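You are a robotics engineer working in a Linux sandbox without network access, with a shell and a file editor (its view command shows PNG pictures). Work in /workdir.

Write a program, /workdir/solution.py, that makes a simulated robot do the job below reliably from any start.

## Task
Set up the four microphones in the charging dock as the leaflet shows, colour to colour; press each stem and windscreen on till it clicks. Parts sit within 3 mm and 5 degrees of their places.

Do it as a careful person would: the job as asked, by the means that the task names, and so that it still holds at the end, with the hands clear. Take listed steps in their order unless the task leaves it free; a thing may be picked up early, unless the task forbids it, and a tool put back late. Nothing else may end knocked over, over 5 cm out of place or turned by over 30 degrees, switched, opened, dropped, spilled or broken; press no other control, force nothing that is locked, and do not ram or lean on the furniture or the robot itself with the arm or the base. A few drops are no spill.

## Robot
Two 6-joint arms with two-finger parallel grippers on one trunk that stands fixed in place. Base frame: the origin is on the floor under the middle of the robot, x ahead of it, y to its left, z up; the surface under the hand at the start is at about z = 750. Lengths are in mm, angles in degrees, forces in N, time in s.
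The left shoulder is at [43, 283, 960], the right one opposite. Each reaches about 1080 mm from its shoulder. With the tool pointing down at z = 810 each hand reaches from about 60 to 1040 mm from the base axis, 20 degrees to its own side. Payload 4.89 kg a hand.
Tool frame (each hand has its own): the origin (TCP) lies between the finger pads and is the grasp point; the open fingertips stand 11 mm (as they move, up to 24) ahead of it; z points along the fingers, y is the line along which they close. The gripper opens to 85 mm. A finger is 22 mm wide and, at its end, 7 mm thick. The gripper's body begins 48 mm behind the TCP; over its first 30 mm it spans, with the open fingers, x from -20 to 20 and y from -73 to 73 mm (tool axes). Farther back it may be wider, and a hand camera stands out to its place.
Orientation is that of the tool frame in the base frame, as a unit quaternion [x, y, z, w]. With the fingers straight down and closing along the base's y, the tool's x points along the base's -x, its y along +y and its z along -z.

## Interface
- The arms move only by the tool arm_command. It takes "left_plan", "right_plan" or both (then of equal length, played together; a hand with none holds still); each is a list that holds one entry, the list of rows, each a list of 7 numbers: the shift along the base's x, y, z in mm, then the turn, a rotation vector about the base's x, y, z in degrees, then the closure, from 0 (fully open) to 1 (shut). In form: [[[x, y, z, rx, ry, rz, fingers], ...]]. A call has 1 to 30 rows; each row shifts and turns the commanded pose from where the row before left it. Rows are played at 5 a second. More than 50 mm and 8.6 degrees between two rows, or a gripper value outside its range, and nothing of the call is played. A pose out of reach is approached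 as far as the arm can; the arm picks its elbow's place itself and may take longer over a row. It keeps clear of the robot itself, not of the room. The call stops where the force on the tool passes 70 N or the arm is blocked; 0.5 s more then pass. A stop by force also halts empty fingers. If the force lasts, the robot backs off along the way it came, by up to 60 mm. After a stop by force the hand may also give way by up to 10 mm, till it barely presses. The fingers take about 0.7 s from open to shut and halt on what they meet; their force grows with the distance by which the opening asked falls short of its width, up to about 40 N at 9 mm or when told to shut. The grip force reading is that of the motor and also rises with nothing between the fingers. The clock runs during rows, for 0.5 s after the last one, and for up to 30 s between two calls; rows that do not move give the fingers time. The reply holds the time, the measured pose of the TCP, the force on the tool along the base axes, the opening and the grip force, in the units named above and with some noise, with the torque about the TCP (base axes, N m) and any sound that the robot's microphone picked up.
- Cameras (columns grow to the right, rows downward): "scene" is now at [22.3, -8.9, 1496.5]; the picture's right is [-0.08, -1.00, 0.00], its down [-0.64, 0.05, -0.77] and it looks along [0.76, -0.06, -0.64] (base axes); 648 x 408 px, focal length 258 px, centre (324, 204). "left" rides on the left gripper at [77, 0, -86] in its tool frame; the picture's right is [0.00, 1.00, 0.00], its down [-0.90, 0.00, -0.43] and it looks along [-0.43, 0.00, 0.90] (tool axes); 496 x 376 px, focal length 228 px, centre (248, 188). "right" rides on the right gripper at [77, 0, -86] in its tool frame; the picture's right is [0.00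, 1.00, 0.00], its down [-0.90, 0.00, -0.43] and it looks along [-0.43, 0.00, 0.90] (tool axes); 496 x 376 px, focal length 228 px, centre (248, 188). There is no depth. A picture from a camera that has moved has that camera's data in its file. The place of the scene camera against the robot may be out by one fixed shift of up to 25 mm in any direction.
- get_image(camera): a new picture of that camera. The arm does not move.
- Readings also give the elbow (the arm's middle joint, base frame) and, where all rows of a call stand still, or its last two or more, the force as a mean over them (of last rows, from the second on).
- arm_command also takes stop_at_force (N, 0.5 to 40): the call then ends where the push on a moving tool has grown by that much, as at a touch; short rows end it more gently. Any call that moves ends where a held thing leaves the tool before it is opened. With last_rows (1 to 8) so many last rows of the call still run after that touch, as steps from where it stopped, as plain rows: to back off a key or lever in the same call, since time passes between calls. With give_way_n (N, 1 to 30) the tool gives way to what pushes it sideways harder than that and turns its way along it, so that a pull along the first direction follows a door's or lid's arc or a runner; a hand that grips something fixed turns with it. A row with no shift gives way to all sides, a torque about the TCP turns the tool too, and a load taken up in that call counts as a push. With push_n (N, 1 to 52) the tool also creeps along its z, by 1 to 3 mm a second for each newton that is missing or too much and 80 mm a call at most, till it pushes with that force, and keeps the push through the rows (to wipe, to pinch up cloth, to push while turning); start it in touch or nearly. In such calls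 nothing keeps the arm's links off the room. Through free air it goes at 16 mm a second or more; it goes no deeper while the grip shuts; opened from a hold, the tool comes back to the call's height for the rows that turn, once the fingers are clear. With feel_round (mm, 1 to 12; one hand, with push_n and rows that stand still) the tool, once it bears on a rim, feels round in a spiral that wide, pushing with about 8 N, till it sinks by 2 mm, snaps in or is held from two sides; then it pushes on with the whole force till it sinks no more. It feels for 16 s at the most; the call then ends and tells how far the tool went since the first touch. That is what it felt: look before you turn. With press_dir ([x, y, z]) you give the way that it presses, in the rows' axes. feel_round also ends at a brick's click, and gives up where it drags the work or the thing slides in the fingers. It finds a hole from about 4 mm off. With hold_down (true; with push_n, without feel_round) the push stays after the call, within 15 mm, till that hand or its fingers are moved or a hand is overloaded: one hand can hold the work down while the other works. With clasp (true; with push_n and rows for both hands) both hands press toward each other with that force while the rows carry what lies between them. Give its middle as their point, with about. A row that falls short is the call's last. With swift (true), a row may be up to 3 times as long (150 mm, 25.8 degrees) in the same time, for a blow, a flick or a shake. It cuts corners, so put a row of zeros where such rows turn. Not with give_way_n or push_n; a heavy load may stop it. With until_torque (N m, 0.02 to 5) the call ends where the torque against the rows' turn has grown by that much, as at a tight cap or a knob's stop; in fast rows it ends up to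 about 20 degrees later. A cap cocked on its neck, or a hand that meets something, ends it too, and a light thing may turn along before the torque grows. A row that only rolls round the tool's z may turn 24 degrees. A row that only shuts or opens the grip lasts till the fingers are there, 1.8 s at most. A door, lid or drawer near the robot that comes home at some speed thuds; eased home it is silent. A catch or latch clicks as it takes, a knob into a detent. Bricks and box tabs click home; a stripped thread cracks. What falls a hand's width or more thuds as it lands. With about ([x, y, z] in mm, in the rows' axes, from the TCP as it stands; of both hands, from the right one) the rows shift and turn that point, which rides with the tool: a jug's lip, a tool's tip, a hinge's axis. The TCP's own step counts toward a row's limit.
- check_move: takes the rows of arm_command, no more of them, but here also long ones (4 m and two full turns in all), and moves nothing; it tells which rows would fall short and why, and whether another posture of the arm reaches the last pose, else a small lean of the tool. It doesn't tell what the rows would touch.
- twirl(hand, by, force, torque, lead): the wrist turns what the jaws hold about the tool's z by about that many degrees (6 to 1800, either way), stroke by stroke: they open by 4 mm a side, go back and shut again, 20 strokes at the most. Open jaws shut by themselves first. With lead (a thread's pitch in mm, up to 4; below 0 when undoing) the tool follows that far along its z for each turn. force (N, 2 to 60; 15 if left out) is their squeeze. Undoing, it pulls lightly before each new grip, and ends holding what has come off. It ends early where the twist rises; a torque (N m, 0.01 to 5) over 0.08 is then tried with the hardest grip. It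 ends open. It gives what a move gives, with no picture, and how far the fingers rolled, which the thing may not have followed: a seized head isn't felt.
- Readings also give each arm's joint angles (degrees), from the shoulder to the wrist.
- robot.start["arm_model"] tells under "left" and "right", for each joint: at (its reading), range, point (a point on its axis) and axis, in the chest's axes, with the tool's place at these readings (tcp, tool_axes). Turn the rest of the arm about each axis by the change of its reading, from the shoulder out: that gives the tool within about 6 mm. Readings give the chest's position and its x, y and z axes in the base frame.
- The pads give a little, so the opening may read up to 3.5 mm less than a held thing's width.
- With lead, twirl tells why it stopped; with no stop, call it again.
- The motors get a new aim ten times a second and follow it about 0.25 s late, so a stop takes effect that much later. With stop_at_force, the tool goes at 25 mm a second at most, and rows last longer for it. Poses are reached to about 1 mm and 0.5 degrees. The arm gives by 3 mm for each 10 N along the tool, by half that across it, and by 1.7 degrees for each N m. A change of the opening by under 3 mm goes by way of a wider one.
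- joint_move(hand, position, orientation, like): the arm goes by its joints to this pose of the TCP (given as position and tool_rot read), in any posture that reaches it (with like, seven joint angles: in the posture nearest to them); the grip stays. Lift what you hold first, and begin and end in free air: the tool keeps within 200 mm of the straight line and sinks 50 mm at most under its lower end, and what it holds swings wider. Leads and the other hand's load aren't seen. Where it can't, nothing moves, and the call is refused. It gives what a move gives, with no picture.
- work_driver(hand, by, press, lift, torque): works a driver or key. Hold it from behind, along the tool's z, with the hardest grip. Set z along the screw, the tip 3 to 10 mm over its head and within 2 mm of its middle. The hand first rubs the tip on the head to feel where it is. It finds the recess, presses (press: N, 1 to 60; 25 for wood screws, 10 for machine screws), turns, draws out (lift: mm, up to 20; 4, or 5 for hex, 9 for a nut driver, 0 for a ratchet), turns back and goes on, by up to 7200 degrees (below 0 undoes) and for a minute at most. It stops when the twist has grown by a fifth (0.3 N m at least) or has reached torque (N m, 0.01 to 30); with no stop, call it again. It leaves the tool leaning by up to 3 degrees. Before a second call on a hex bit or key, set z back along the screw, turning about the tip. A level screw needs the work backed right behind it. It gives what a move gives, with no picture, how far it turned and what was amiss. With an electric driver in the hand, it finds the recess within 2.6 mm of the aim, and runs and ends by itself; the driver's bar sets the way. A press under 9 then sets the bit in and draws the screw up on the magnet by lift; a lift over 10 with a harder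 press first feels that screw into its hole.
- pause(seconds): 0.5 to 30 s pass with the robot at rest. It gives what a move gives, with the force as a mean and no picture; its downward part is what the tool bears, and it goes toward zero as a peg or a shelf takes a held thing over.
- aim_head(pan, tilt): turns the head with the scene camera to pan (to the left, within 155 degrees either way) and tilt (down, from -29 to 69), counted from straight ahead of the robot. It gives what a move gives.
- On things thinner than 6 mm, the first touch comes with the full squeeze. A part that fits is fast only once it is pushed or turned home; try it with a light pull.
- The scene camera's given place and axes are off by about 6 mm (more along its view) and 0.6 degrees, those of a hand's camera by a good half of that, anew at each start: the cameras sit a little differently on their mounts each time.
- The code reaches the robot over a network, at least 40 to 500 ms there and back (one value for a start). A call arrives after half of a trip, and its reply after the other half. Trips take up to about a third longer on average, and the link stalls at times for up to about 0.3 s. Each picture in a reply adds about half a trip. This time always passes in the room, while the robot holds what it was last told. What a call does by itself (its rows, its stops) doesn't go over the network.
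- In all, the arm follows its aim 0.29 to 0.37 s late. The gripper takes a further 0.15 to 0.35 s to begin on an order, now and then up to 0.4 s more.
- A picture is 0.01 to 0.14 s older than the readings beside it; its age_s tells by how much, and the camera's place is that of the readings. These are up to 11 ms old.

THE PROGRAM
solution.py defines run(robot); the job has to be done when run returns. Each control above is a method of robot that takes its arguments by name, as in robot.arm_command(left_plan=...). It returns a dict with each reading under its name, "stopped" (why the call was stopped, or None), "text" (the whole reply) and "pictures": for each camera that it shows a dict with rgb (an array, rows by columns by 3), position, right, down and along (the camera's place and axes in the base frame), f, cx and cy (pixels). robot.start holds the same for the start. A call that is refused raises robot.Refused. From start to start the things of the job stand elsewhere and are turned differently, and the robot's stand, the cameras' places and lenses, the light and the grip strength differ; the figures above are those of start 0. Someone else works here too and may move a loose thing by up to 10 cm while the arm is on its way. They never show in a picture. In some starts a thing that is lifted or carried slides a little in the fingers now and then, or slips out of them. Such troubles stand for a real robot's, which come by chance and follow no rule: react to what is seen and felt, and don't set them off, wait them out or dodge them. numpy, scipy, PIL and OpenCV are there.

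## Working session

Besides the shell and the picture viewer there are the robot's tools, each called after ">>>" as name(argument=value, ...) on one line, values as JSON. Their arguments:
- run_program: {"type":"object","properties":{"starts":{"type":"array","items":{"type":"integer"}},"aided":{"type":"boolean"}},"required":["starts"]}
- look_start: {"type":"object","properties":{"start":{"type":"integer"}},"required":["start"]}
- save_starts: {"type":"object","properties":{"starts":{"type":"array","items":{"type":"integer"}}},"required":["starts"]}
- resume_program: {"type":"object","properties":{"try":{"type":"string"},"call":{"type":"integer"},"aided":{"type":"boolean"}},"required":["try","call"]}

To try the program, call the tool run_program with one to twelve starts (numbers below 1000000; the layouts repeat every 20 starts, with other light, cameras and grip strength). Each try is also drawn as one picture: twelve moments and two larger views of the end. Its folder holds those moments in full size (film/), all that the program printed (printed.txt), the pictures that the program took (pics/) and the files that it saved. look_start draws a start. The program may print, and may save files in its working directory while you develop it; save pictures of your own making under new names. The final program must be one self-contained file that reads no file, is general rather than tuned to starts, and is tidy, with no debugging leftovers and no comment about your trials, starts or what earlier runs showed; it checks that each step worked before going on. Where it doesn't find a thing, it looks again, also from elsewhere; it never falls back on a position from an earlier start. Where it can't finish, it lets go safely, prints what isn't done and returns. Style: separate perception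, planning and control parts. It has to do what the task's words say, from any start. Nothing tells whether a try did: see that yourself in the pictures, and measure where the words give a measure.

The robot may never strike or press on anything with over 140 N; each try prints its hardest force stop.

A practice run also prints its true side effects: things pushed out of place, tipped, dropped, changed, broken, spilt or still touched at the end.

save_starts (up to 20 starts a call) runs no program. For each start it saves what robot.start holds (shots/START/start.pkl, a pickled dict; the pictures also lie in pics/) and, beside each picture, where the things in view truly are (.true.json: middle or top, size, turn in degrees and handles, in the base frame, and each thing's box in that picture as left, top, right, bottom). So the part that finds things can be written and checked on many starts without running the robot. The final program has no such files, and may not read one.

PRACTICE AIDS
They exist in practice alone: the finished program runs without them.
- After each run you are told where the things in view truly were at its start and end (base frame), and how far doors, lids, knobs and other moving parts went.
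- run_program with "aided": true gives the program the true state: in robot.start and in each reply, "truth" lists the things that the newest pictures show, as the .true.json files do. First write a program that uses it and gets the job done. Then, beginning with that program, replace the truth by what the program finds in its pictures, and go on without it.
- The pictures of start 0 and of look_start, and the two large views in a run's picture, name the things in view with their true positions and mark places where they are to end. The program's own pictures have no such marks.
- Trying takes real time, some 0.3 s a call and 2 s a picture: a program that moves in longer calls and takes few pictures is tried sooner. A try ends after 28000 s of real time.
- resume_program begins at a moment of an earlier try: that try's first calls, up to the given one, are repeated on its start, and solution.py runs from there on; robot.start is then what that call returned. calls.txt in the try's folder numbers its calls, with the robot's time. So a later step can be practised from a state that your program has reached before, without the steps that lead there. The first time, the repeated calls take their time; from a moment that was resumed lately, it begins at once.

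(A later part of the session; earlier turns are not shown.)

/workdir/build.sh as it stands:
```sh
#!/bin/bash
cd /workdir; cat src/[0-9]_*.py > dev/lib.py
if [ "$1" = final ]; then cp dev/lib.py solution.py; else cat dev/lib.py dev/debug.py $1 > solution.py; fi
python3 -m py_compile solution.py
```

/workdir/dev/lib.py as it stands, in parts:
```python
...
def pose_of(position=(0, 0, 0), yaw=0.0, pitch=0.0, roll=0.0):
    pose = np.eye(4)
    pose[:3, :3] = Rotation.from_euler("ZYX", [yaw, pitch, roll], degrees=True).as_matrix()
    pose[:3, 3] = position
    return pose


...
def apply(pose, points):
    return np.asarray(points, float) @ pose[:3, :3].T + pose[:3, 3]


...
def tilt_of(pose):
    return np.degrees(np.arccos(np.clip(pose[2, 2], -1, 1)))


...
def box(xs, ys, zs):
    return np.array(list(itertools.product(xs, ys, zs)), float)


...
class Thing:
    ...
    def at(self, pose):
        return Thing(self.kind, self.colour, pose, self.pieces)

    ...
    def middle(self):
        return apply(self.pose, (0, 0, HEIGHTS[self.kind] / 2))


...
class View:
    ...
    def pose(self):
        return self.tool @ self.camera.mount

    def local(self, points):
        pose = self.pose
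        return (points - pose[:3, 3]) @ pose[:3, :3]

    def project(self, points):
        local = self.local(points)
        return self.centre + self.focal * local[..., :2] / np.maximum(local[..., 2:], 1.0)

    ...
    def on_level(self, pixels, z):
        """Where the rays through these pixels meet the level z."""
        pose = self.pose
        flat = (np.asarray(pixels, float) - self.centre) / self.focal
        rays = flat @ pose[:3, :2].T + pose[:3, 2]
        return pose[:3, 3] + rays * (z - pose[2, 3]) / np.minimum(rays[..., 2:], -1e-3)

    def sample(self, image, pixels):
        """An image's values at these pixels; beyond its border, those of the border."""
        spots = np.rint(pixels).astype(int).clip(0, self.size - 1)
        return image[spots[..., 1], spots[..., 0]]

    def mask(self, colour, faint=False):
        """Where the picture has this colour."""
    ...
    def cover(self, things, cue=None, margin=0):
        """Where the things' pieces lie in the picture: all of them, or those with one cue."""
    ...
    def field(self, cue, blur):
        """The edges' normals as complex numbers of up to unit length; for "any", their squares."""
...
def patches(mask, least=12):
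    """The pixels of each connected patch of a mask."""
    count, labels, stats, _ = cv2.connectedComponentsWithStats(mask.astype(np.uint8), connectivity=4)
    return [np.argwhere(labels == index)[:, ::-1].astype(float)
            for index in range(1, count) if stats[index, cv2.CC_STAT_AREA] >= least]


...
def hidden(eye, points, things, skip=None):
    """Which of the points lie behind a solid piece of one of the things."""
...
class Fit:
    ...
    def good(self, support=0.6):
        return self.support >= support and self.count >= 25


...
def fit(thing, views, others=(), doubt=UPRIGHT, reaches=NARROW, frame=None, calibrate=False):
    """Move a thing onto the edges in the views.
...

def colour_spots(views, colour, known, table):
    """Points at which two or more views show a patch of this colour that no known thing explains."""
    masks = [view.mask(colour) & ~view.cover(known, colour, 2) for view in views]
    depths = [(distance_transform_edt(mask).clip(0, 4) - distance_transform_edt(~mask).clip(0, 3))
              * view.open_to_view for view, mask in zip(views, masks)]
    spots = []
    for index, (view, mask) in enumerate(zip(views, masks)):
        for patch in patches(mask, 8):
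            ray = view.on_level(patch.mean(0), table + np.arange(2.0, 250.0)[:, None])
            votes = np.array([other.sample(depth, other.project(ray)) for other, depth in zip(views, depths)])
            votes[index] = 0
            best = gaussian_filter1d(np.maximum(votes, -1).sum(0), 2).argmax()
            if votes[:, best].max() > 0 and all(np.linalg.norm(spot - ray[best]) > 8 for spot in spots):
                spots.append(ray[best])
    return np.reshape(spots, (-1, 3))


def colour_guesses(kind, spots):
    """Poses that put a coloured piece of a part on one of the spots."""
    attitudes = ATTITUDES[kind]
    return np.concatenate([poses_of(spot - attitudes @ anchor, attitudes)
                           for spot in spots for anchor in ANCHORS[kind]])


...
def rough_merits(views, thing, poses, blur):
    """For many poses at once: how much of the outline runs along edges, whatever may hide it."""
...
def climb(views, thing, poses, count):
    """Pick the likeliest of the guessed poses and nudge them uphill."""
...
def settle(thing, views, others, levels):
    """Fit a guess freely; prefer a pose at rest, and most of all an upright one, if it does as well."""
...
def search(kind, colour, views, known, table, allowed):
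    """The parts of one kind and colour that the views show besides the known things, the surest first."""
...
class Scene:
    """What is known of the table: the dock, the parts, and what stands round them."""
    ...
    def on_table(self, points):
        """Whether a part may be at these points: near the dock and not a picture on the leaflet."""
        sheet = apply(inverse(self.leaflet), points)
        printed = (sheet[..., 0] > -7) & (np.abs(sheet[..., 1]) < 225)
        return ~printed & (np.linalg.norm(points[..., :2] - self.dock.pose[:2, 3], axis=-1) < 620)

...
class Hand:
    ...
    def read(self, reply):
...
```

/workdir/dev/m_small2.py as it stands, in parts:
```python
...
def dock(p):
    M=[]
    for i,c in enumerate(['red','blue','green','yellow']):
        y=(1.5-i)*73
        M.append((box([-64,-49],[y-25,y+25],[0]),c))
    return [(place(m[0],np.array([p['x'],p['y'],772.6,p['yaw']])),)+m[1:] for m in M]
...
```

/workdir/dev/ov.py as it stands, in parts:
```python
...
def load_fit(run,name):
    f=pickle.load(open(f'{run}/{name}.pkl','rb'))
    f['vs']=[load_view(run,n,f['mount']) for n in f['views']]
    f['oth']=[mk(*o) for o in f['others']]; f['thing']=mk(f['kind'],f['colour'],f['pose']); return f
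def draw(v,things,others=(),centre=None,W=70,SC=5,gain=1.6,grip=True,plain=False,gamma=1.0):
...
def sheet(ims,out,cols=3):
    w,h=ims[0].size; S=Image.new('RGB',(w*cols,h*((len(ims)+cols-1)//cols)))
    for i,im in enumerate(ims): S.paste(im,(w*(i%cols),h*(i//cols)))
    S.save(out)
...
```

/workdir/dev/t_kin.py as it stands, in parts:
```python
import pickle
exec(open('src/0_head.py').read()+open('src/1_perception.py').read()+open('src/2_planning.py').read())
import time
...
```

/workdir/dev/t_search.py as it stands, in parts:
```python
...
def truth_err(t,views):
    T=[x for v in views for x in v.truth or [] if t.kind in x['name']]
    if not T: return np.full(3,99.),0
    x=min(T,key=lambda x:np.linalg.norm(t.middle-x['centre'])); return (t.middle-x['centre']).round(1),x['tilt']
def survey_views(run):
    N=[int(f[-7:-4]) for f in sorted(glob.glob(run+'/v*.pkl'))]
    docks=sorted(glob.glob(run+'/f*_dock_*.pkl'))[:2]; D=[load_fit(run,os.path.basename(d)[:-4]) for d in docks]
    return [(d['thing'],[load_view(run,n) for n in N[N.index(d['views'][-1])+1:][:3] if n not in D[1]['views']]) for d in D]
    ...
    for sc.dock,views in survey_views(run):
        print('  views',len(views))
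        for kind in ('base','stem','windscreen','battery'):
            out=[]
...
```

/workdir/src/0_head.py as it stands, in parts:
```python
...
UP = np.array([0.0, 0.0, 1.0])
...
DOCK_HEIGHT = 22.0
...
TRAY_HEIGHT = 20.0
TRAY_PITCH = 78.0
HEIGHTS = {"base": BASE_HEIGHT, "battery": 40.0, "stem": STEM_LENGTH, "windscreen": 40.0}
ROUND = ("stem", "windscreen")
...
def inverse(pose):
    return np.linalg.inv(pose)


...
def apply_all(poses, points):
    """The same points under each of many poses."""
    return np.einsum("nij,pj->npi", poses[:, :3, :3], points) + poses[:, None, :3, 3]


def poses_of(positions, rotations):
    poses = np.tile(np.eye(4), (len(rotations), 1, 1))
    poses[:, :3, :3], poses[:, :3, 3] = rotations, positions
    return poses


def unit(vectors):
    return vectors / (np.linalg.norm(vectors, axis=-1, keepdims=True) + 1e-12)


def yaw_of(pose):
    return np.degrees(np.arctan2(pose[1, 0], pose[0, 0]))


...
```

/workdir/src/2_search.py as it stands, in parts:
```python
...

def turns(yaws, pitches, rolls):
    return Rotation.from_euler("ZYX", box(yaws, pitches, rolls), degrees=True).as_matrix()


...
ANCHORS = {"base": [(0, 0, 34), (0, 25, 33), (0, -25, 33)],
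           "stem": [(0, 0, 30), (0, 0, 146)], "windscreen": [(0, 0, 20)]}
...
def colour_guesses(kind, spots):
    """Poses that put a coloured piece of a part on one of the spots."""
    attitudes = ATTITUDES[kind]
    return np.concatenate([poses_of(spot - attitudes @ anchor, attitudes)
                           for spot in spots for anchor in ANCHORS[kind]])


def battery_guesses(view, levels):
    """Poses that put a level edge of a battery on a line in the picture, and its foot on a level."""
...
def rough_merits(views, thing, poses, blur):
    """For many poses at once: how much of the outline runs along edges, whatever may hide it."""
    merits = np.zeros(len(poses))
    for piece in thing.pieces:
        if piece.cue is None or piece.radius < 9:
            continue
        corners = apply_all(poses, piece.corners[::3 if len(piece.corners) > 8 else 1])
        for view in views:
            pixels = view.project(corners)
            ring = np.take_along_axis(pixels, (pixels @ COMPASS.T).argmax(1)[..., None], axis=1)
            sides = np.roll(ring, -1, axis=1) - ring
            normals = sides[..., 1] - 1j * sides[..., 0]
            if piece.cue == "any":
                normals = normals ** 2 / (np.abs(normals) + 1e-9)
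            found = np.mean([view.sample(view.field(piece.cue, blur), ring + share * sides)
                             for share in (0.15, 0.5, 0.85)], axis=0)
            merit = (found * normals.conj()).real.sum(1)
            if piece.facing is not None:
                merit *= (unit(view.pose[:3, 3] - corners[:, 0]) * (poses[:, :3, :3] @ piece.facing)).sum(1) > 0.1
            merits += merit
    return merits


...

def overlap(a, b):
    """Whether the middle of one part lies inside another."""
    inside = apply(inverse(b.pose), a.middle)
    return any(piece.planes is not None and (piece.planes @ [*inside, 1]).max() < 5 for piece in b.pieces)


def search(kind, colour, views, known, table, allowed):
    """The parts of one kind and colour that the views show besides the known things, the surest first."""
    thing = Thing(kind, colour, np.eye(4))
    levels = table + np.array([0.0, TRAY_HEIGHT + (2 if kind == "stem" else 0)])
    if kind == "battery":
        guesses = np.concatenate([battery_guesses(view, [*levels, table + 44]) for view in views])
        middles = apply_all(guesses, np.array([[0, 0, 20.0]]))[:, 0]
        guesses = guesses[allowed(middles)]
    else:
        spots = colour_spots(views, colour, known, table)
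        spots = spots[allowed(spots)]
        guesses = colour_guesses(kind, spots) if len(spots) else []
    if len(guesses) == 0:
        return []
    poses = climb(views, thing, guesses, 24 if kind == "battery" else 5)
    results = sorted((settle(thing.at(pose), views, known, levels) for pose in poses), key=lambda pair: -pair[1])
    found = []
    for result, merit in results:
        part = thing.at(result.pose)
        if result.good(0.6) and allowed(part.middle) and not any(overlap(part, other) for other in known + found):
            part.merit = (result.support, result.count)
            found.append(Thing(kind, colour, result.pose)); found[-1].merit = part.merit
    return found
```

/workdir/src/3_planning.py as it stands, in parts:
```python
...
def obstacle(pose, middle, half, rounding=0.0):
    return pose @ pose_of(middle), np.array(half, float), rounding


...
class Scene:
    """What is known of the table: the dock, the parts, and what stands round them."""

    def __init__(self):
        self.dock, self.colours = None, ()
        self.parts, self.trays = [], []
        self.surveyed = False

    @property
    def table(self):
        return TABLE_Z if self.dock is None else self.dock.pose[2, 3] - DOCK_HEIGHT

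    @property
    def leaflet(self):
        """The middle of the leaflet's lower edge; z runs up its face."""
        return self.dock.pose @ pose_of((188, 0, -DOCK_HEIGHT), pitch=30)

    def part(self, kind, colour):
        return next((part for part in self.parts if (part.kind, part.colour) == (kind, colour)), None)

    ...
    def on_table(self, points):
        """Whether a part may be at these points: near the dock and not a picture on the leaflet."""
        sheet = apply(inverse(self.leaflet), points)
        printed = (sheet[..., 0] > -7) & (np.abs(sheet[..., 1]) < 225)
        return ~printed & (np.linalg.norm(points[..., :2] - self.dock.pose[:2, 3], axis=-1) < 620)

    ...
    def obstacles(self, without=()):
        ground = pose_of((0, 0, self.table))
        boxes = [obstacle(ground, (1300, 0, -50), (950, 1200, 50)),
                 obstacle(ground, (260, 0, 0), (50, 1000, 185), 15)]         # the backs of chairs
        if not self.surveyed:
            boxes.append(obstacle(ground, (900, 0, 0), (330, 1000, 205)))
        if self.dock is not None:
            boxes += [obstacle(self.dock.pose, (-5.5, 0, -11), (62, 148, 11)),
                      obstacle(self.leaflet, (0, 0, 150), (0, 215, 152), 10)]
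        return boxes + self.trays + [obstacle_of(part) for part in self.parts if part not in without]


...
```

View /tmp/a.png

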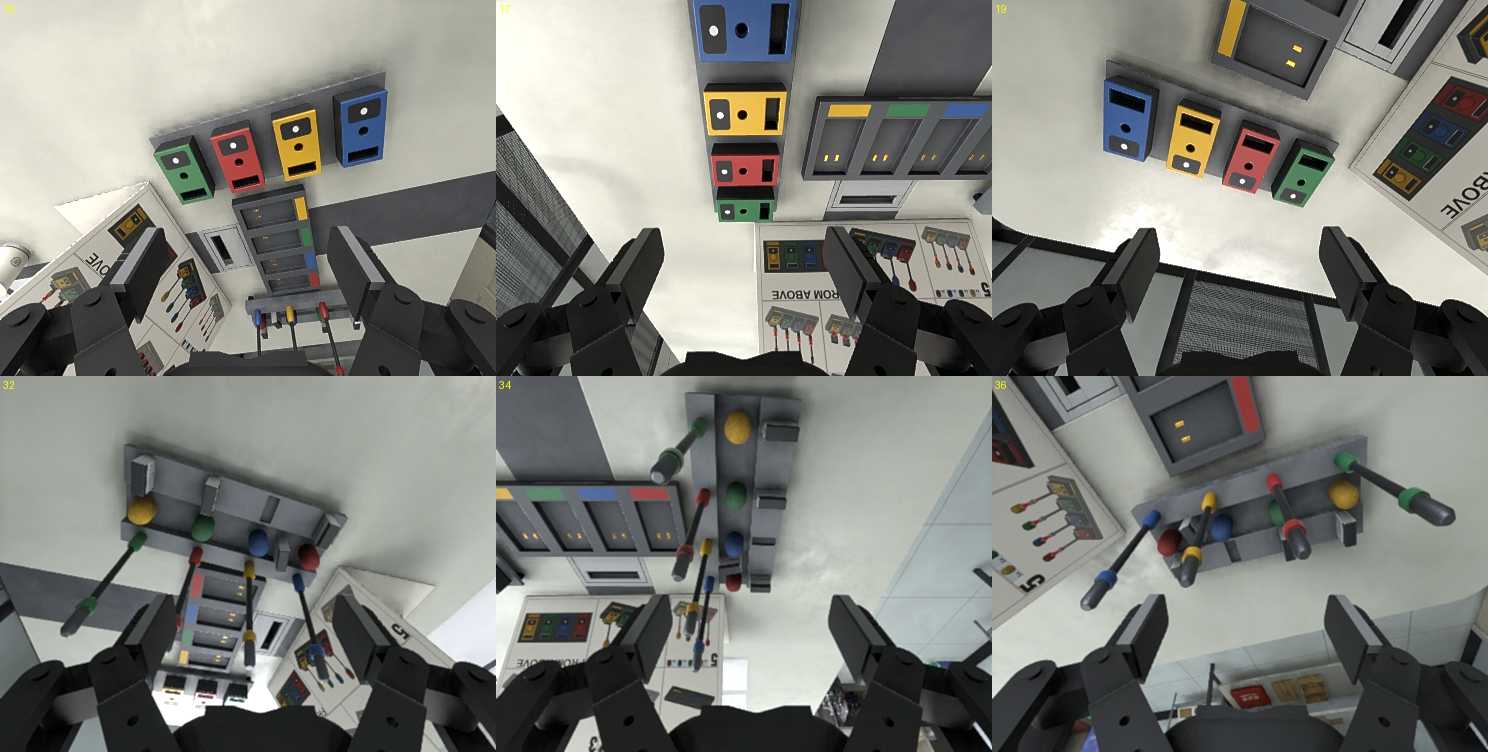

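```bash
cd /workdir; python3 - <<'EOF'
p='src/2_search.py'; s=open(p).read()
a=s.index('def colour_spots'); b=s.index('def colour_guesses')
s=s[:a]+'''def colour_spots(views, colour, known, table):
    """Points at which two or more views show a patch of this colour that no known thing explains."""
    centres, depths = [], []
    for view in views:
        shapes = patches(view.mask(colour) & ~view.cover(known, colour, 2), 8)
        hulls = [cv2.convexHull(shape.astype(np.int32)) for shape in shapes]
        filled = cv2.drawContours(np.zeros(view.size[::-1], np.uint8), hulls, -1, 1, cv2.FILLED)
        centres.append([(shape.min(0) + shape.max(0)) / 2 for shape in shapes])
        depths.append((distance_transform_edt(filled) - 1.0).clip(-1, None) * view.open_to_view)
    spots = []
    for index, view in enumerate(views):
        for centre in centres[index]:
            ray = view.on_level(centre, table + np.arange(2.0, 250.0)[:, None])
            votes = np.array([other.sample(depth, other.project(ray)) for other, depth in zip(views, depths)])
            votes[index] = 0
            best = gaussian_filter1d((np.sign(votes) * np.sqrt(np.abs(votes))).sum(0), 2).argmax()
            if votes[:, best].max() > 0 and all(np.linalg.norm(spot - ray[best]) > 8 for spot in spots):
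                spots.append(ray[best])
    return np.reshape(spots, (-1, 3))


'''+s[b:]
open(p,'w').write(s)
EOF
./build.sh; cat > /tmp/c.py <<'EOF'
import sys; sys.path.insert(0,'dev')
from t_search import *
import lib
np.set_printoptions(suppress=True)
for run,kind,col,side in (('runs/008_start2','stem','red',1),('runs/008_start10','stem','yellow',1),('runs/008_start1','base','red',0)):
    sc=Scene(); sc.dock,views=survey_views(run)[side]
    sp=colour_spots(views,col,[sc.dock],sc.table); sp=sp[sc.on_table(sp)]; print(run,kind,col,sp.round())
    t=Thing(kind,col,np.eye(4)); t0=time.time(); P=climb(views,t,colour_guesses(kind,sp),5); print(time.time()-t0)
    for p in P:
        r,m=settle(t.at(p),views,[sc.dock],sc.table+np.array([0,22.]))
        print('  ',t.at(p).middle.round(),tilt_of(p).round(),rough_merits(views,t,p[None],1.5).round(),'->',t.at(r.pose).middle.round(),tilt_of(r.pose).round(),round(r.support,2),r.count)
ims=[]
sc=Scene(); sc.dock,views=survey_views('runs/008_start7')[1]
F=search('battery',None,views,[sc.dock],sc.table,sc.on_table)
for t in F:
    if np.abs(truth_err(t,views)[0]).max()>4 and len(ims)<6: print(t.merit,t.middle); ims+=[draw(v,[t],W=35,SC=4) for v in views]
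ims+=[draw(v,[F[0]],W=35,SC=4) for v in views]
sheet(ims,'/tmp/a.png',3)
EOF
python3 /tmp/c.py
```

```text
runs/008_start2 stem red [[ 902.  137.  792.]
 [ 743.  102.  801.]
 [ 748.  100.  914.]
 [ 997.  -15.  799.]
 [1001.  -19.  819.]
 [1001. -166.  796.]
 [1016. -171.  817.]
 [ 752.   45.  989.]
 [1011.   28.  826.]
 [1017.   86.  839.]
 [1000.  -22.  811.]]
4.439976453781128
   [ 794.   33. 1032.] 41.0 [917.] -> [ 794.   33. 1032.] 41.0 0.08 214
   [ 786.   32. 1035.] 142.0 [888.] -> [ 796.   27. 1027.] 133.0 0.25 359
   [ 786.   27. 1032.] 138.0 [838.] -> [ 787.   26. 1033.] 138.0 0.17 157
   [ 782.   22. 1028.] 135.0 [831.] -> [ 778.   20. 1029.] 137.0 0.2 158
   [ 787.   37. 1032.] 37.0 [751.] -> [ 789.   42. 1030.] 37.0 0.12 413
runs/008_start10 stem yellow [[ 627.   51.  792.]
 [ 785.   15.  802.]
 [ 776.  -68.  763.]
 [ 775.  -85.  763.]
 [ 776. -141.  765.]
 [ 776. -157.  764.]
 [ 787.   15.  914.]
 [ 745.  -33.  924.]
 [ 777. -234.  760.]
 [ 776. -214.  764.]
 [ 687.  -46.  991.]
 [ 729.  -82.  972.]
 [ 741.  129.  965.]]
5.117449998855591
   [ 716.  -70. 1034.] 136.0 [1306.] -> [ 715.  -74. 1031.] 132.0 0.21 208
   [ 724.  -70. 1028.] 48.0 [1174.] -> [ 724.  -70. 1028.] 48.0 0.04 242
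   [ 740.  -73. 1026.] 14.0 [858.] -> [ 751.  -74. 1026.] 21.0 0.2 199
   [ 736.  -70. 1029.] 15.0 [765.] -> [ 749.  -72. 1030.] 25.0 0.19 203
   [784.  15. 862.] 1.0 [698.] -> [785.  15. 861.] 0.0 0.88 459
runs/008_start1 base red [[ 860. -437.  798.]
 [ 860. -428.  798.]]
0.5041642189025879
   [ 859. -434.  787.] 8.0 [902.] -> [ 858. -433.  788.] 0.0 0.9 734
   [ 860. -432.  786.] 8.0 [881.] -> [ 858. -433.  788.] 0.0 0.9 734
   [ 859. -434.  785.] 3.0 [783.] -> [ 857. -434.  788.] 0.0 0.6 734
   [ 867. -434.  786.] 28.0 [748.] -> [ 858. -433.  788.] 0.0 0.9 734
   [ 860. -430.  783.] 6.0 [691.] -> [ 857. -434.  788.] 0.0 0.6 734
(np.float64(0.7253218884120172), 233) [914.14853238 -50.15882199 782.04364212]
(np.float64(0.6309148264984227), 317) [847.80456389 196.99728952 821.0359049 ]
```

View /tmp/a.png

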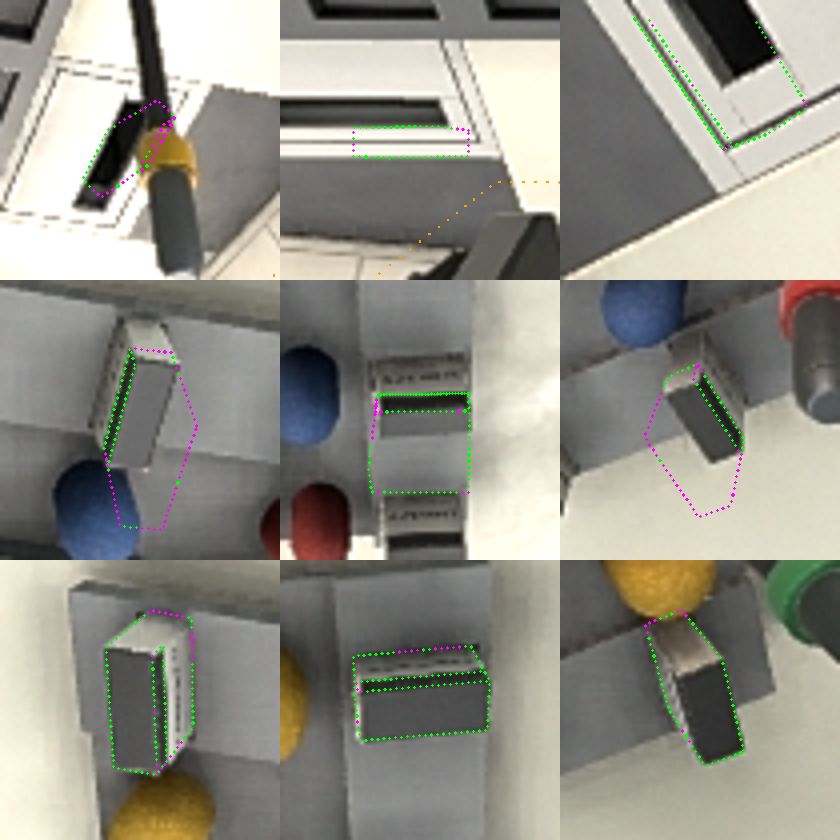

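```bash
cd /workdir; cat > /tmp/c.py <<'EOF'
import sys; sys.path.insert(0,'dev')
from t_search import *
# plane sweep: photo-consistency of the leaflet between calibration views
for run in ['runs/008_start%d'%i for i in (0,2,7,17,1,10)]:
    D=[load_fit(run,os.path.basename(d)[:-4]) for d in sorted(glob.glob(run+'/f*_dock_*.pkl'))[:2]]
    views=D[0]['vs']+D[1]['vs']+[v for _,vs in survey_views(run) for v in vs]; dock=D[1]['pose']
    G=box([0],np.arange(-170,171,3.),np.arange(20,150,3.)); L=[gaussian_filter(v.cues['light'],1.0) for v in views]; L=[l/(gaussian_filter(l,8)+5) for l in L]
    def cost(x,yaw,pitch):
        P=apply(dock@pose_of((x,0,-22),yaw,pitch),G); S=[];W=[]
        for v,l in zip(views,L):
            px=v.project(P); S.append(v.sample(l,px)); W.append(v.sample(v.open_to_view,px)&(v.local(P)[:,2]>50))
        S=np.array(S);W=np.array(W,float); n=W.sum(0); m=(S*W).sum(0)/n.clip(1); return ((np.abs(S-m)*W).sum(0)[n>1]).sum()/(n[n>1]-1).sum()
    best=min(((cost(x,yaw,p),x,yaw,p) for x in range(150,200,4) for yaw in (-6,-3,0,3,6) for p in (15,20,25,30,35)))
    best=min(((cost(x,yaw,p),x,yaw,p) for x in best[1]+np.arange(-3,4,1.5) for yaw in best[2]+np.arange(-2,3) for p in best[3]+np.arange(-4,5,2)))
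    print(run,np.round(best,3))
EOF
python3 /tmp/c.py
```

```text
runs/008_start0 [7.600e-02 1.795e+02 1.000e+00 3.000e+01]
runs/008_start2 [9.40e-02 1.66e+02 0.00e+00 3.00e+01]
runs/008_start7 [ 8.80e-02  2.01e+02 -8.00e+00  3.70e+01]
runs/008_start17 [ 9.20e-02  1.97e+02 -7.00e+00  3.30e+01]
runs/008_start1 [ 9.30e-02  2.01e+02 -3.00e+00  3.50e+01]
runs/008_start10 [ 7.40e-02  1.86e+02 -1.00e+00  3.00e+01]
```

```bash
cd /workdir; cat > /tmp/c.py <<'EOF'
import sys; sys.path.insert(0,'dev')
from t_search import *
ims=[]
for run in ['runs/008_start%d'%i for i in (0,2,7,17,1,10)]:
    D=[load_fit(run,os.path.basename(d)[:-4]) for d in sorted(glob.glob(run+'/f*_dock_*.pkl'))[:2]]
    dock=D[1]['pose']; xs=np.arange(260,110,-0.5); ys=np.arange(270,-270,-0.5)
    P=apply(dock,box(xs,ys,[-22])); out=np.zeros((len(P),3))
    for v in [D[0]['vs'][0],D[1]['vs'][0],D[0]['vs'][1],D[1]['vs'][1]][::-1]:
        px=v.project(P); ok=v.sample(v.open_to_view,px); out[ok]=v.sample(v.raw,px)[ok]
    im=Image.fromarray(out.reshape(len(xs),len(ys),3).astype(np.uint8)); d=ImageDraw.Draw(im)
    for x in (168,188):
        for y0 in range(0,1080,60): d.line([y0,(260-x)*2,y0+15,(260-x)*2],fill=(255,0,255))
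    d.text((3,3),run,fill=(255,0,0)); ims.append(im.resize((756,210)))
sheet(ims,'/tmp/a.png',2)
EOF
python3 /tmp/c.py
```

```text
(no output)
```

View /tmp/a.png

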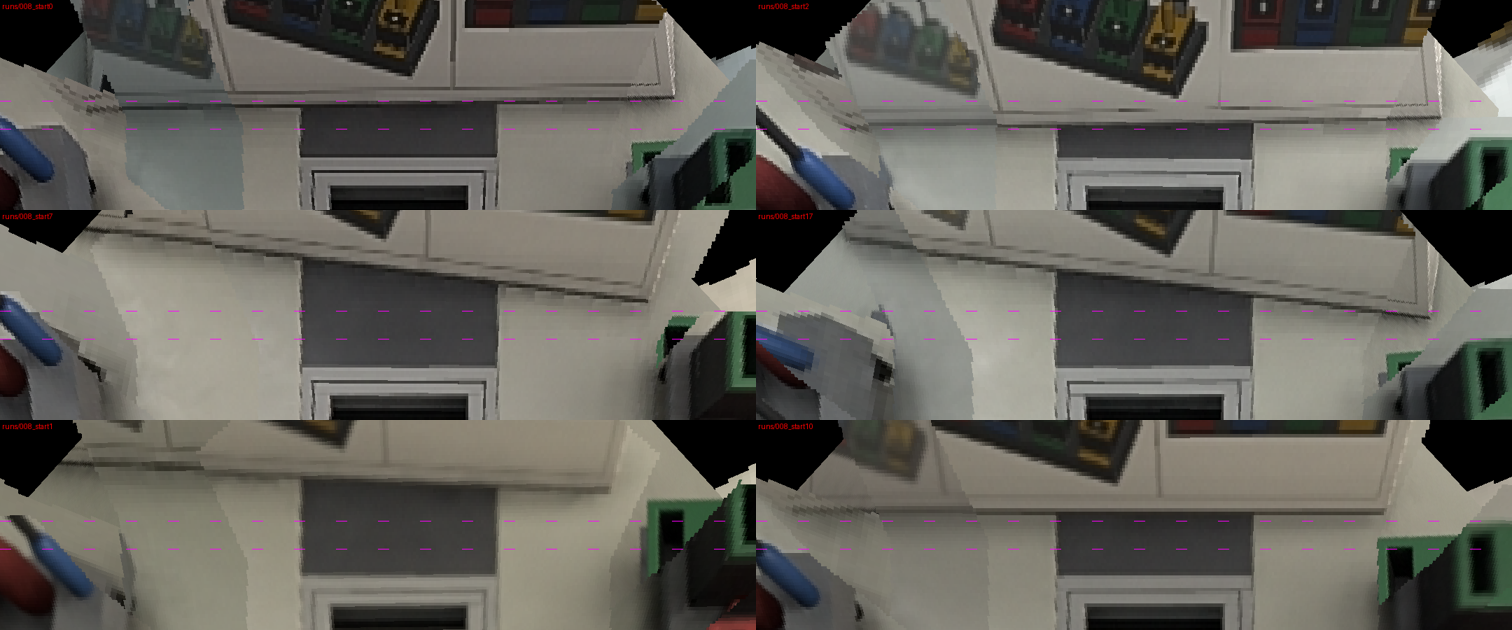

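```bash
cd /workdir; python3 - <<'EOF'
p='src/2_search.py'; s=open(p).read()
s=s.replace('''def turns(yaws''','''def find_leaflet(views, dock):
    """The middle of the leaflet's lower edge: the long, straight line behind the dock."""
    poses = np.array([dock.pose @ pose_of((x, 0, -DOCK_HEIGHT), yaw)
                      for x in np.arange(158, 250, 1.5) for yaw in np.arange(-12, 12.1, 0.5)])
    lines = apply_all(poses, box([0], np.linspace(-190, 190, 40), [0]))
    merits = np.zeros(len(poses))
    for view in views:
        pixels = view.project(lines)
        along = unit(pixels[:, -1] - pixels[:, 0]) @ (1, 1j)
        merits -= (view.sample(view.field("any", 1.5), pixels) * along[:, None].conj() ** 2).real.sum(1)
    return poses[merits.argmax()] @ pose_of(pitch=LEAFLET_LEAN)


def turns(yaws''')
s=s.replace('''            merit = (found * normals.conj()).real.sum(1)
''','''            merit = (found * normals.conj()).real.sum(1) * view.local(corners[:, 0])[:, 2] / view.focal
''')
a=s.index('def overlap'); 
s=s[:a]+'''def overlap(a, b):
    """Whether one thing reaches well into another."""
    axis = np.outer(np.linspace(3, HEIGHTS[a.kind] - 3, 9), UP)
    points = np.column_stack([apply(inverse(b.pose) @ a.pose, axis), np.ones(len(axis))])
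    return any(piece.planes is not None and (points @ piece.planes.T).max(1).min() < -1 for piece in b.pieces)


def has_label(battery, views, others):
    """Whether a battery's cap is darker than the rest of it in every view that shows both."""
    def skin(heights):
        return np.vstack([box((-6.3, 6.3), np.linspace(-14, 14, 5), heights), box((-3, 3), (-17.6, 17.6), heights)])

    cap = np.vstack([skin([35]), box((-3, 3), np.linspace(-14, 14, 5), [40.1])])
    contrasts = []
    for view in views:
        greys = []
        for points in (apply(battery.pose, cap), apply(battery.pose, skin([12, 19, 26]))):
            pixels = view.project(points)
            seen = view.sample(view.open_to_view, pixels) & ~hidden(view.pose[:3, 3], points, [battery, *others])
            greys.append(view.sample(view.cues["light"], pixels[seen]))
        if min(map(len, greys)) >= 4:
            contrasts.append(np.median(greys[1]) / (np.median(greys[0]) + 1))
    return len(contrasts) >= 2 and min(contrasts) > 1.1 and max(contrasts) > 1.4


def guesses_for(thing, views, known, levels, allowed):
    """Poses worth trying for a part: on or just over the table, and away from the known parts."""
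    if thing.kind == "battery":
        poses = np.concatenate([battery_guesses(view, [*levels, levels[0] + 44]) for view in views])
    else:
        spots = colour_spots(views, thing.colour, known, levels[0])
        poses = colour_guesses(thing.kind, spots[allowed(spots)])
    ends = apply_all(poses, np.outer([0, 0.5, 1], HEIGHTS[thing.kind] * UP))
    lowest = ends[..., 2].min(1) - levels[0]
    poses, middles = (array[(lowest > -8) & (lowest < 65) & allowed(ends[:, 1])] for array in (poses, ends[:, 1]))
    for other in known:
        if other.kind == thing.kind:
            poses, middles = (array[np.linalg.norm(middles - other.middle, axis=1) > 12] for array in (poses, middles))
    return poses


def search(kind, colour, views, known, table, allowed):
    """The parts of one kind and colour that the views show besides the known things, the surest first."""
    thing = Thing(kind, colour, np.eye(4))
    levels = table + np.array([0.0, TRAY_HEIGHT + (2 if kind == "stem" else 0)])
    poses = guesses_for(thing, views, known, levels, allowed)
    if len(poses) == 0:
        return []
    poses = climb(views, thing, poses, 24 if kind == "battery" else 5)
    results = sorted((settle(thing.at(pose), views, known, levels) for pose in poses), key=lambda pair: -pair[1])
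    found = []
    for result, _ in results:
        part = Thing(kind, colour, result.pose)
        part.merit = (result.support, result.count)
        if (result.good(0.6) and allowed(part.middle) and not any(overlap(part, other) for other in known + found)
                and (kind != "battery" or has_label(part, views, known))):
            found.append(part)
    return found
'''
s=s.replace('''    return np.concatenate([poses_of(spot - attitudes @ anchor, attitudes)
                           for spot in spots for anchor in ANCHORS[kind]])''','''    return np.reshape([poses_of(spot - attitudes @ anchor, attitudes)
                       for spot in spots for anchor in ANCHORS[kind]], (-1, 4, 4))''')
open(p,'w').write(s)
p='src/0_head.py'; s=open(p).read()
s=s.replace('HEIGHTS = {','LEAFLET_LEAN = 30.0\nHEIGHTS = {')
open(p,'w').write(s)
p='src/3_planning.py'; s=open(p).read()
s=s.replace('''        self.dock, self.colours = None, ()
''','''        self.dock, self.colours = None, ()
        self.leaflet = None     # the middle of its lower edge; z runs up its face
''')
a=s.index('    @property\n    def leaflet'); b=s.index('    def part(self')
s=s[:a]+s[b:]
s=s.replace('''        printed = (sheet[..., 0] > -7) & (np.abs(sheet[..., 1]) < 225)''','''        printed = (sheet[..., 0] > -12) & (np.abs(sheet[..., 1]) < 245)''')
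s=s.replace('''            boxes += [obstacle(self.dock.pose, (-5.5, 0, -11), (62, 148, 11)),
                      obstacle(self.leaflet, (0, 0, 150), (0, 215, 152), 10)]''','''            boxes += [obstacle(self.dock.pose, (-5.5, 0, -11), (62, 148, 11)),
                      obstacle(self.leaflet, (0, 0, 150), (0, 220, 152), 8)]''')
open(p,'w').write(s)
p='dev/t_search.py'; s=open(p).read()
s=s.replace("        print('  views',len(views))\n","""        D=load_fit(run,os.path.basename(sorted(glob.glob(run+'/f*_dock_*.pkl'))[0])[:-4])
        if sc.leaflet is None:
            sc.leaflet=find_leaflet(D['vs'],sc.dock); L=inverse(sc.dock.pose)@sc.leaflet; print('  leaflet',L[0,3].round(1),yaw_of(L).round(1),'first view',(inverse(sc.dock.pose)@find_leaflet(D['vs'][:1],sc.dock))[0,3].round())
""")
open(p,'w').write(s)
EOF
./build.sh; python3 dev/t_search.py runs/008_start{0,2,7} > /tmp/o1 2>&1 & python3 dev/t_search.py runs/008_start{17,1,10} > /tmp/o2 2>&1; wait; cat /tmp/o1 /tmp/o2
```

```text
runs/008_start0
  leaflet 189.5 1.0 first view 190.0
     base r s0.98 n771 e0.4,-0.3 | b s0.99 n1001 e0.2,-0.2 | g s0.97 n696 e0.3,-0.5 | y s1.00 n880 e0.8,-0.2
     wind b s0.70 n123 e375.2,15.3 t45 BAD[1016. -195.  805.]
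     stem r s0.95 n464 e0.1,0.9 | b s0.99 n362 e0.3,0.7 | g s0.92 n518 e0.9,0.7 | y s0.92 n462 e0.3,0.8
     wind r s0.98 n150 e0.8,0.3 | g s0.81 n151 e0.4,0.4 | y s0.94 n187 e0.7,0.3
     batt  s0.86 n265 e0.7,0.6 |  s0.63 n266 e2.1,31.3 t175 BAD[906. 210. 821.] |  s0.65 n184 e334.3,-26.2 t88 BAD[ 837. -130.  764.]
  found 15 t 19
runs/008_start2
  leaflet 176.0 1.0 first view 178.0
     base r s0.98 n774 e0.7,-0.7 | b s0.99 n973 e1.0,-0.8 | g s0.98 n697 e0.4,-1.0 | y s1.00 n890 e1.3,-0.8
     batt  s0.61 n352 e319.8,-26.4 t93 BAD[ 830. -186.  764.]
     stem r s0.88 n377 e1.5,1.1 | b s0.95 n415 e0.8,1.3 | g s0.88 n502 e1.6,1.0 | y s0.88 n428 e1.2,1.3
     wind r s0.84 n147 e0.4,0.6 | b s0.97 n151 e0.7,0.7 | g s0.83 n144 e1.4,0.6 | y s0.93 n182 e2.1,0.8
     batt  s0.76 n301 e2.2,0.9 |  s0.76 n220 e58.9,-24.7 t34 BAD[834. 185. 765.]
  found 15 t 20
runs/008_start7
  leaflet 222.5 -7.5 first view 225.0
     base r s1.00 n847 e0.5,-0.0 | b s1.00 n1003 e0.4,-0.3 | g s0.98 n680 e0.4,-0.0
     wind b s0.78 n86 e356.4,18.3 t27 BAD[1035. -180.  808.]
     stem r s0.93 n434 e0.5,1.2 | b s0.97 n319 e0.6,1.4 | g s0.89 n420 e0.3,1.4 | y s0.92 n419 e0.5,1.1
     wind r s0.98 n127 e0.5,0.9 | g s0.91 n139 e0.4,1.0 | y s0.92 n174 e0.7,0.8
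     batt  s0.84 n296 e0.5,1.0 |  s0.63 n317 e2.2,31.0 t172 BAD[848. 197. 821.] |  s0.61 n327 e181.3,-24.7 t88 BAD[834.  18. 765.] |  s0.62 n278 e2.1,32.3 t174 BAD[923. 205. 822.]
  found 15 t 22
runs/008_start17
  leaflet 210.5 -6.0 first view 216.0
     base r s0.98 n764 e0.6,-0.8 | b s0.99 n1029 e1.2,-0.9 | g s0.97 n691 e0.6,-1.0 | y s1.00 n875 e0.9,-0.8
     stem r s0.89 n434 e0.6,1.0 | b s0.98 n339 e0.9,1.2 | g s0.88 n455 e0.6,1.0 | y s0.87 n468 e0.9,1.1
     wind r s0.97 n130 e0.7,0.5 | b s0.97 n154 e1.0,0.6 | g s0.90 n141 e0.8,0.6 | y s0.96 n180 e1.0,0.6
     batt  s0.86 n304 e0.2,0.9 |  s0.72 n295 e0.5,0.7 t180 |  s0.75 n269 e0.4,2.8 t175
  found 15 t 21
runs/008_start1
  leaflet 221.0 -2.5 first view 223.0
     base r s0.95 n733 e0.8,-0.5 | b s0.95 n969 e0.7,-0.5 | g s0.92 n663 e1.0,-0.8 | y s0.93 n825 e0.6,-0.4
     stem r s0.89 n442 e0.9,0.6 | b s0.89 n367 e1.3,0.7 | g s0.89 n483 e0.2,0.6 | y s0.90 n374 e0.4,0.6
     wind r s0.99 n146 e0.9,0.1 | b s0.97 n149 e0.2,0.2 | g s0.89 n147 e0.7,0.3 | y s0.98 n174 e0.7,0.2
     batt  s0.84 n333 e1.1,0.4 |  s0.71 n192 e334.6,-30.2 t84 BAD[ 787. -233.  760.]
  found 14 t 19
runs/008_start10
  leaflet 197.0 0.0 first view 200.0
     base r s0.99 n755 e0.3,-0.2 | b s0.99 n1015 e0.7,-0.6 | g s0.96 n683 e0.4,-0.4 | y s1.00 n858 e0.2,-0.3
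     wind g s0.71 n127 e371.1,17.4 t44 BAD[ 970. -297.  807.]
     batt  s0.61 n364 e477.2,16.5 t113 BAD[ 709. -377.  807.]
     stem r s0.81 n464 e0.3,0.9 | b s0.97 n362 e0.4,1.0 | g s0.84 n521 e0.7,1.0 | y s0.87 n460 e0.4,0.9
     wind r s0.98 n150 e0.7,0.4 | b s0.94 n154 e0.6,0.6 | y s0.93 n186 e0.9,0.5
     batt  s0.72 n301 e1.0,0.8 |  s0.63 n255 e115.2,-20.5 t164 BAD[950.  32. 770.] |  s0.64 n233 e243.0,-13.7 t117 BAD[ 781. -141.  776.]
  found 16 t 21
```

```bash
cd /workdir; cat > /tmp/c.py <<'EOF'
import sys; sys.path.insert(0,'dev')
from t_search import *
import lib
np.set_printoptions(suppress=True,linewidth=200)
def contrasts(battery,views):
    def skin(heights): return np.vstack([box((-6.3, 6.3), np.linspace(-14, 14, 5), heights), box((-3, 3), (-17.6, 17.6), heights)])
    out=[]
    for view in views:
        g=[]
        for pts in (box((-3, 3), np.linspace(-14, 14, 5), [40.1]),box((-6.3, 6.3), np.linspace(-14, 14, 5), [35]),box((-6.3, 6.3), np.linspace(-14, 14, 5), [12,19,26]),box((-3, 3), (-17.6, 17.6), [12,19,26,35])):
            points=apply(battery.pose,pts); px=view.project(points); seen=view.sample(view.open_to_view, px) & ~hidden(view.pose[:3, 3], points, [battery])
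            g.append(int(np.median(view.sample(view.cues['light'],px[seen]))) if seen.sum()>=3 else -1)
        out.append(g)
    return out
for run in ['runs/008_start%d'%i for i in (0,2,1,10)]:
    sc=Scene(); sc.dock,views=survey_views(run)[1]; sc.leaflet=find_leaflet(views,sc.dock)
    t=Thing('battery',None,np.eye(4)); lv=sc.table+np.array([0,20.])
    G=guesses_for(t,views,[sc.dock],lv,sc.on_table); M=np.concatenate([rough_merits(views,t,G[i:i+4000],1.5) for i in range(0,len(G),4000)])
    print(run,len(G),'top',np.sort(M)[[-1,-30,-300,-3000]].round())
    for x in {tuple(x['centre']):x for v in views for x in v.truth if 'battery' in x['name']}.values():
        p=pose_of([*x['centre'][:2],lv[1]],x['yaw']+90); r=fit(t.at(p),views,[],(5,5,.3,.1,.1,10))
        near=(np.linalg.norm(G[:,:3,3]-p[:3,3],axis=1)<7)&(G[:,2,2]>0.9)&(np.abs(G[:,:3,0]@p[:3,0])>0.95)
        print('  ',x['centre'],round(r.support,2),r.count,'rough',[int(rough_merits(views,t,r.pose[None],b)[0]) for b in (1.5,1.0)],'guesses',near.sum(),M[near].max().round() if near.any() else '',contrasts(t.at(r.pose),views))
EOF
python3 /tmp/c.py
```

```text
runs/008_start0 28012 top [411. 247. 166.  87.]
   [675.0, 188.0, 790.0] 0.84 269 rough [305, 341] guesses 11 303.0 [[35, 22, 70, 79], [31, 18, 46, 95], [25, 26, 72, 53]]
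   [753.0, 196.0, 790.0] 0.77 247 rough [210, 218] guesses 15 220.0 [[46, 40, 78, 76], [42, 12, 34, 75], [29, 24, 38, 45]]
   [830.0, 204.0, 790.0] 0.77 265 rough [316, 336] guesses 10 318.0 [[52, 20, 49, 82], [47, 11, 39, 71], [32, 15, 47, 48]]
   [908.0, 211.0, 790.0] 0.75 302 rough [405, 402] guesses 10 411.0 [[44, 14, 44, 87], [47, 11, 36, 75], [35, 25, 53, 69]]
runs/008_start2 28508 top [404. 288. 204. 101.]
   [670.0, 195.0, 790.0] 0.76 301 rough [304, 357] guesses 11 291.0 [[42, 36, 98, 98], [47, 26, 52, 80], [32, 35, 97, 71]]
   [748.0, 191.0, 790.0] 0.75 236 rough [250, 225] guesses 9 248.0 [[55, 71, 76, 100], [57, 17, 47, 96], [36, 65, 65, 70]]
   [860.0, 132.0, 790.0] 0.67 258 rough [288, 315] guesses 9 258.0 [[65, 44, 48, 69], [57, 18, 50, 69], [54, 31, 47, 119]]
   [903.0, 183.0, 790.0] 0.63 290 rough [373, 380] guesses 12 356.0 [[58, 18, 43, 105], [62, 15, 44, 77], [63, 64, 56, 68]]
runs/008_start1 29332 top [343. 249. 168.  87.]
   [696.0, 114.0, 790.0] 0.83 337 rough [292, 328] guesses 13 284.0 [[33, 25, 86, 71], [37, 17, 40, 79], [21, 22, 75, 63]]
   [774.0, 104.0, 790.0] 0.69 229 rough [207, 216] guesses 7 200.0 [[48, 30, 28, 72], [43, 8, 32, 75], [35, 37, 59, 58]]
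   [851.0, 95.0, 790.0] 0.81 292 rough [326, 361] guesses 14 325.0 [[49, 12, 30, 73], [45, 8, 36, 82], [30, 18, 36, 69]]
   [929.0, 85.0, 790.0] 0.65 285 rough [360, 366] guesses 13 343.0 [[40, 9, 28, 85], [45, 8, 36, 82], [40, 40, 40, 68]]
runs/008_start10 26076 top [366. 246. 171.  88.]
   [626.0, 98.0, 790.0] 0.71 305 rough [253, 288] guesses 15 236.0 [[39, 32, 80, 78], [34, 23, 42, 75], [28, 41, 77, 59]]
   [704.0, 100.0, 790.0] 0.62 244 rough [201, 189] guesses 10 187.0 [[52, 47, 60, 79], [47, 16, 38, 71], [49, 41, 64, 60]]
   [782.0, 102.0, 790.0] 0.62 262 rough [291, 306] guesses 12 282.0 [[60, 30, 43, 83], [52, 14, 37, 72], [38, 29, 48, 55]]
   [860.0, 104.0, 790.0] 0.65 301 rough [361, 365] guesses 12 349.0 [[49, 20, 48, 89], [51, 17, 47, 70], [47, 42, 41, 73]]
```

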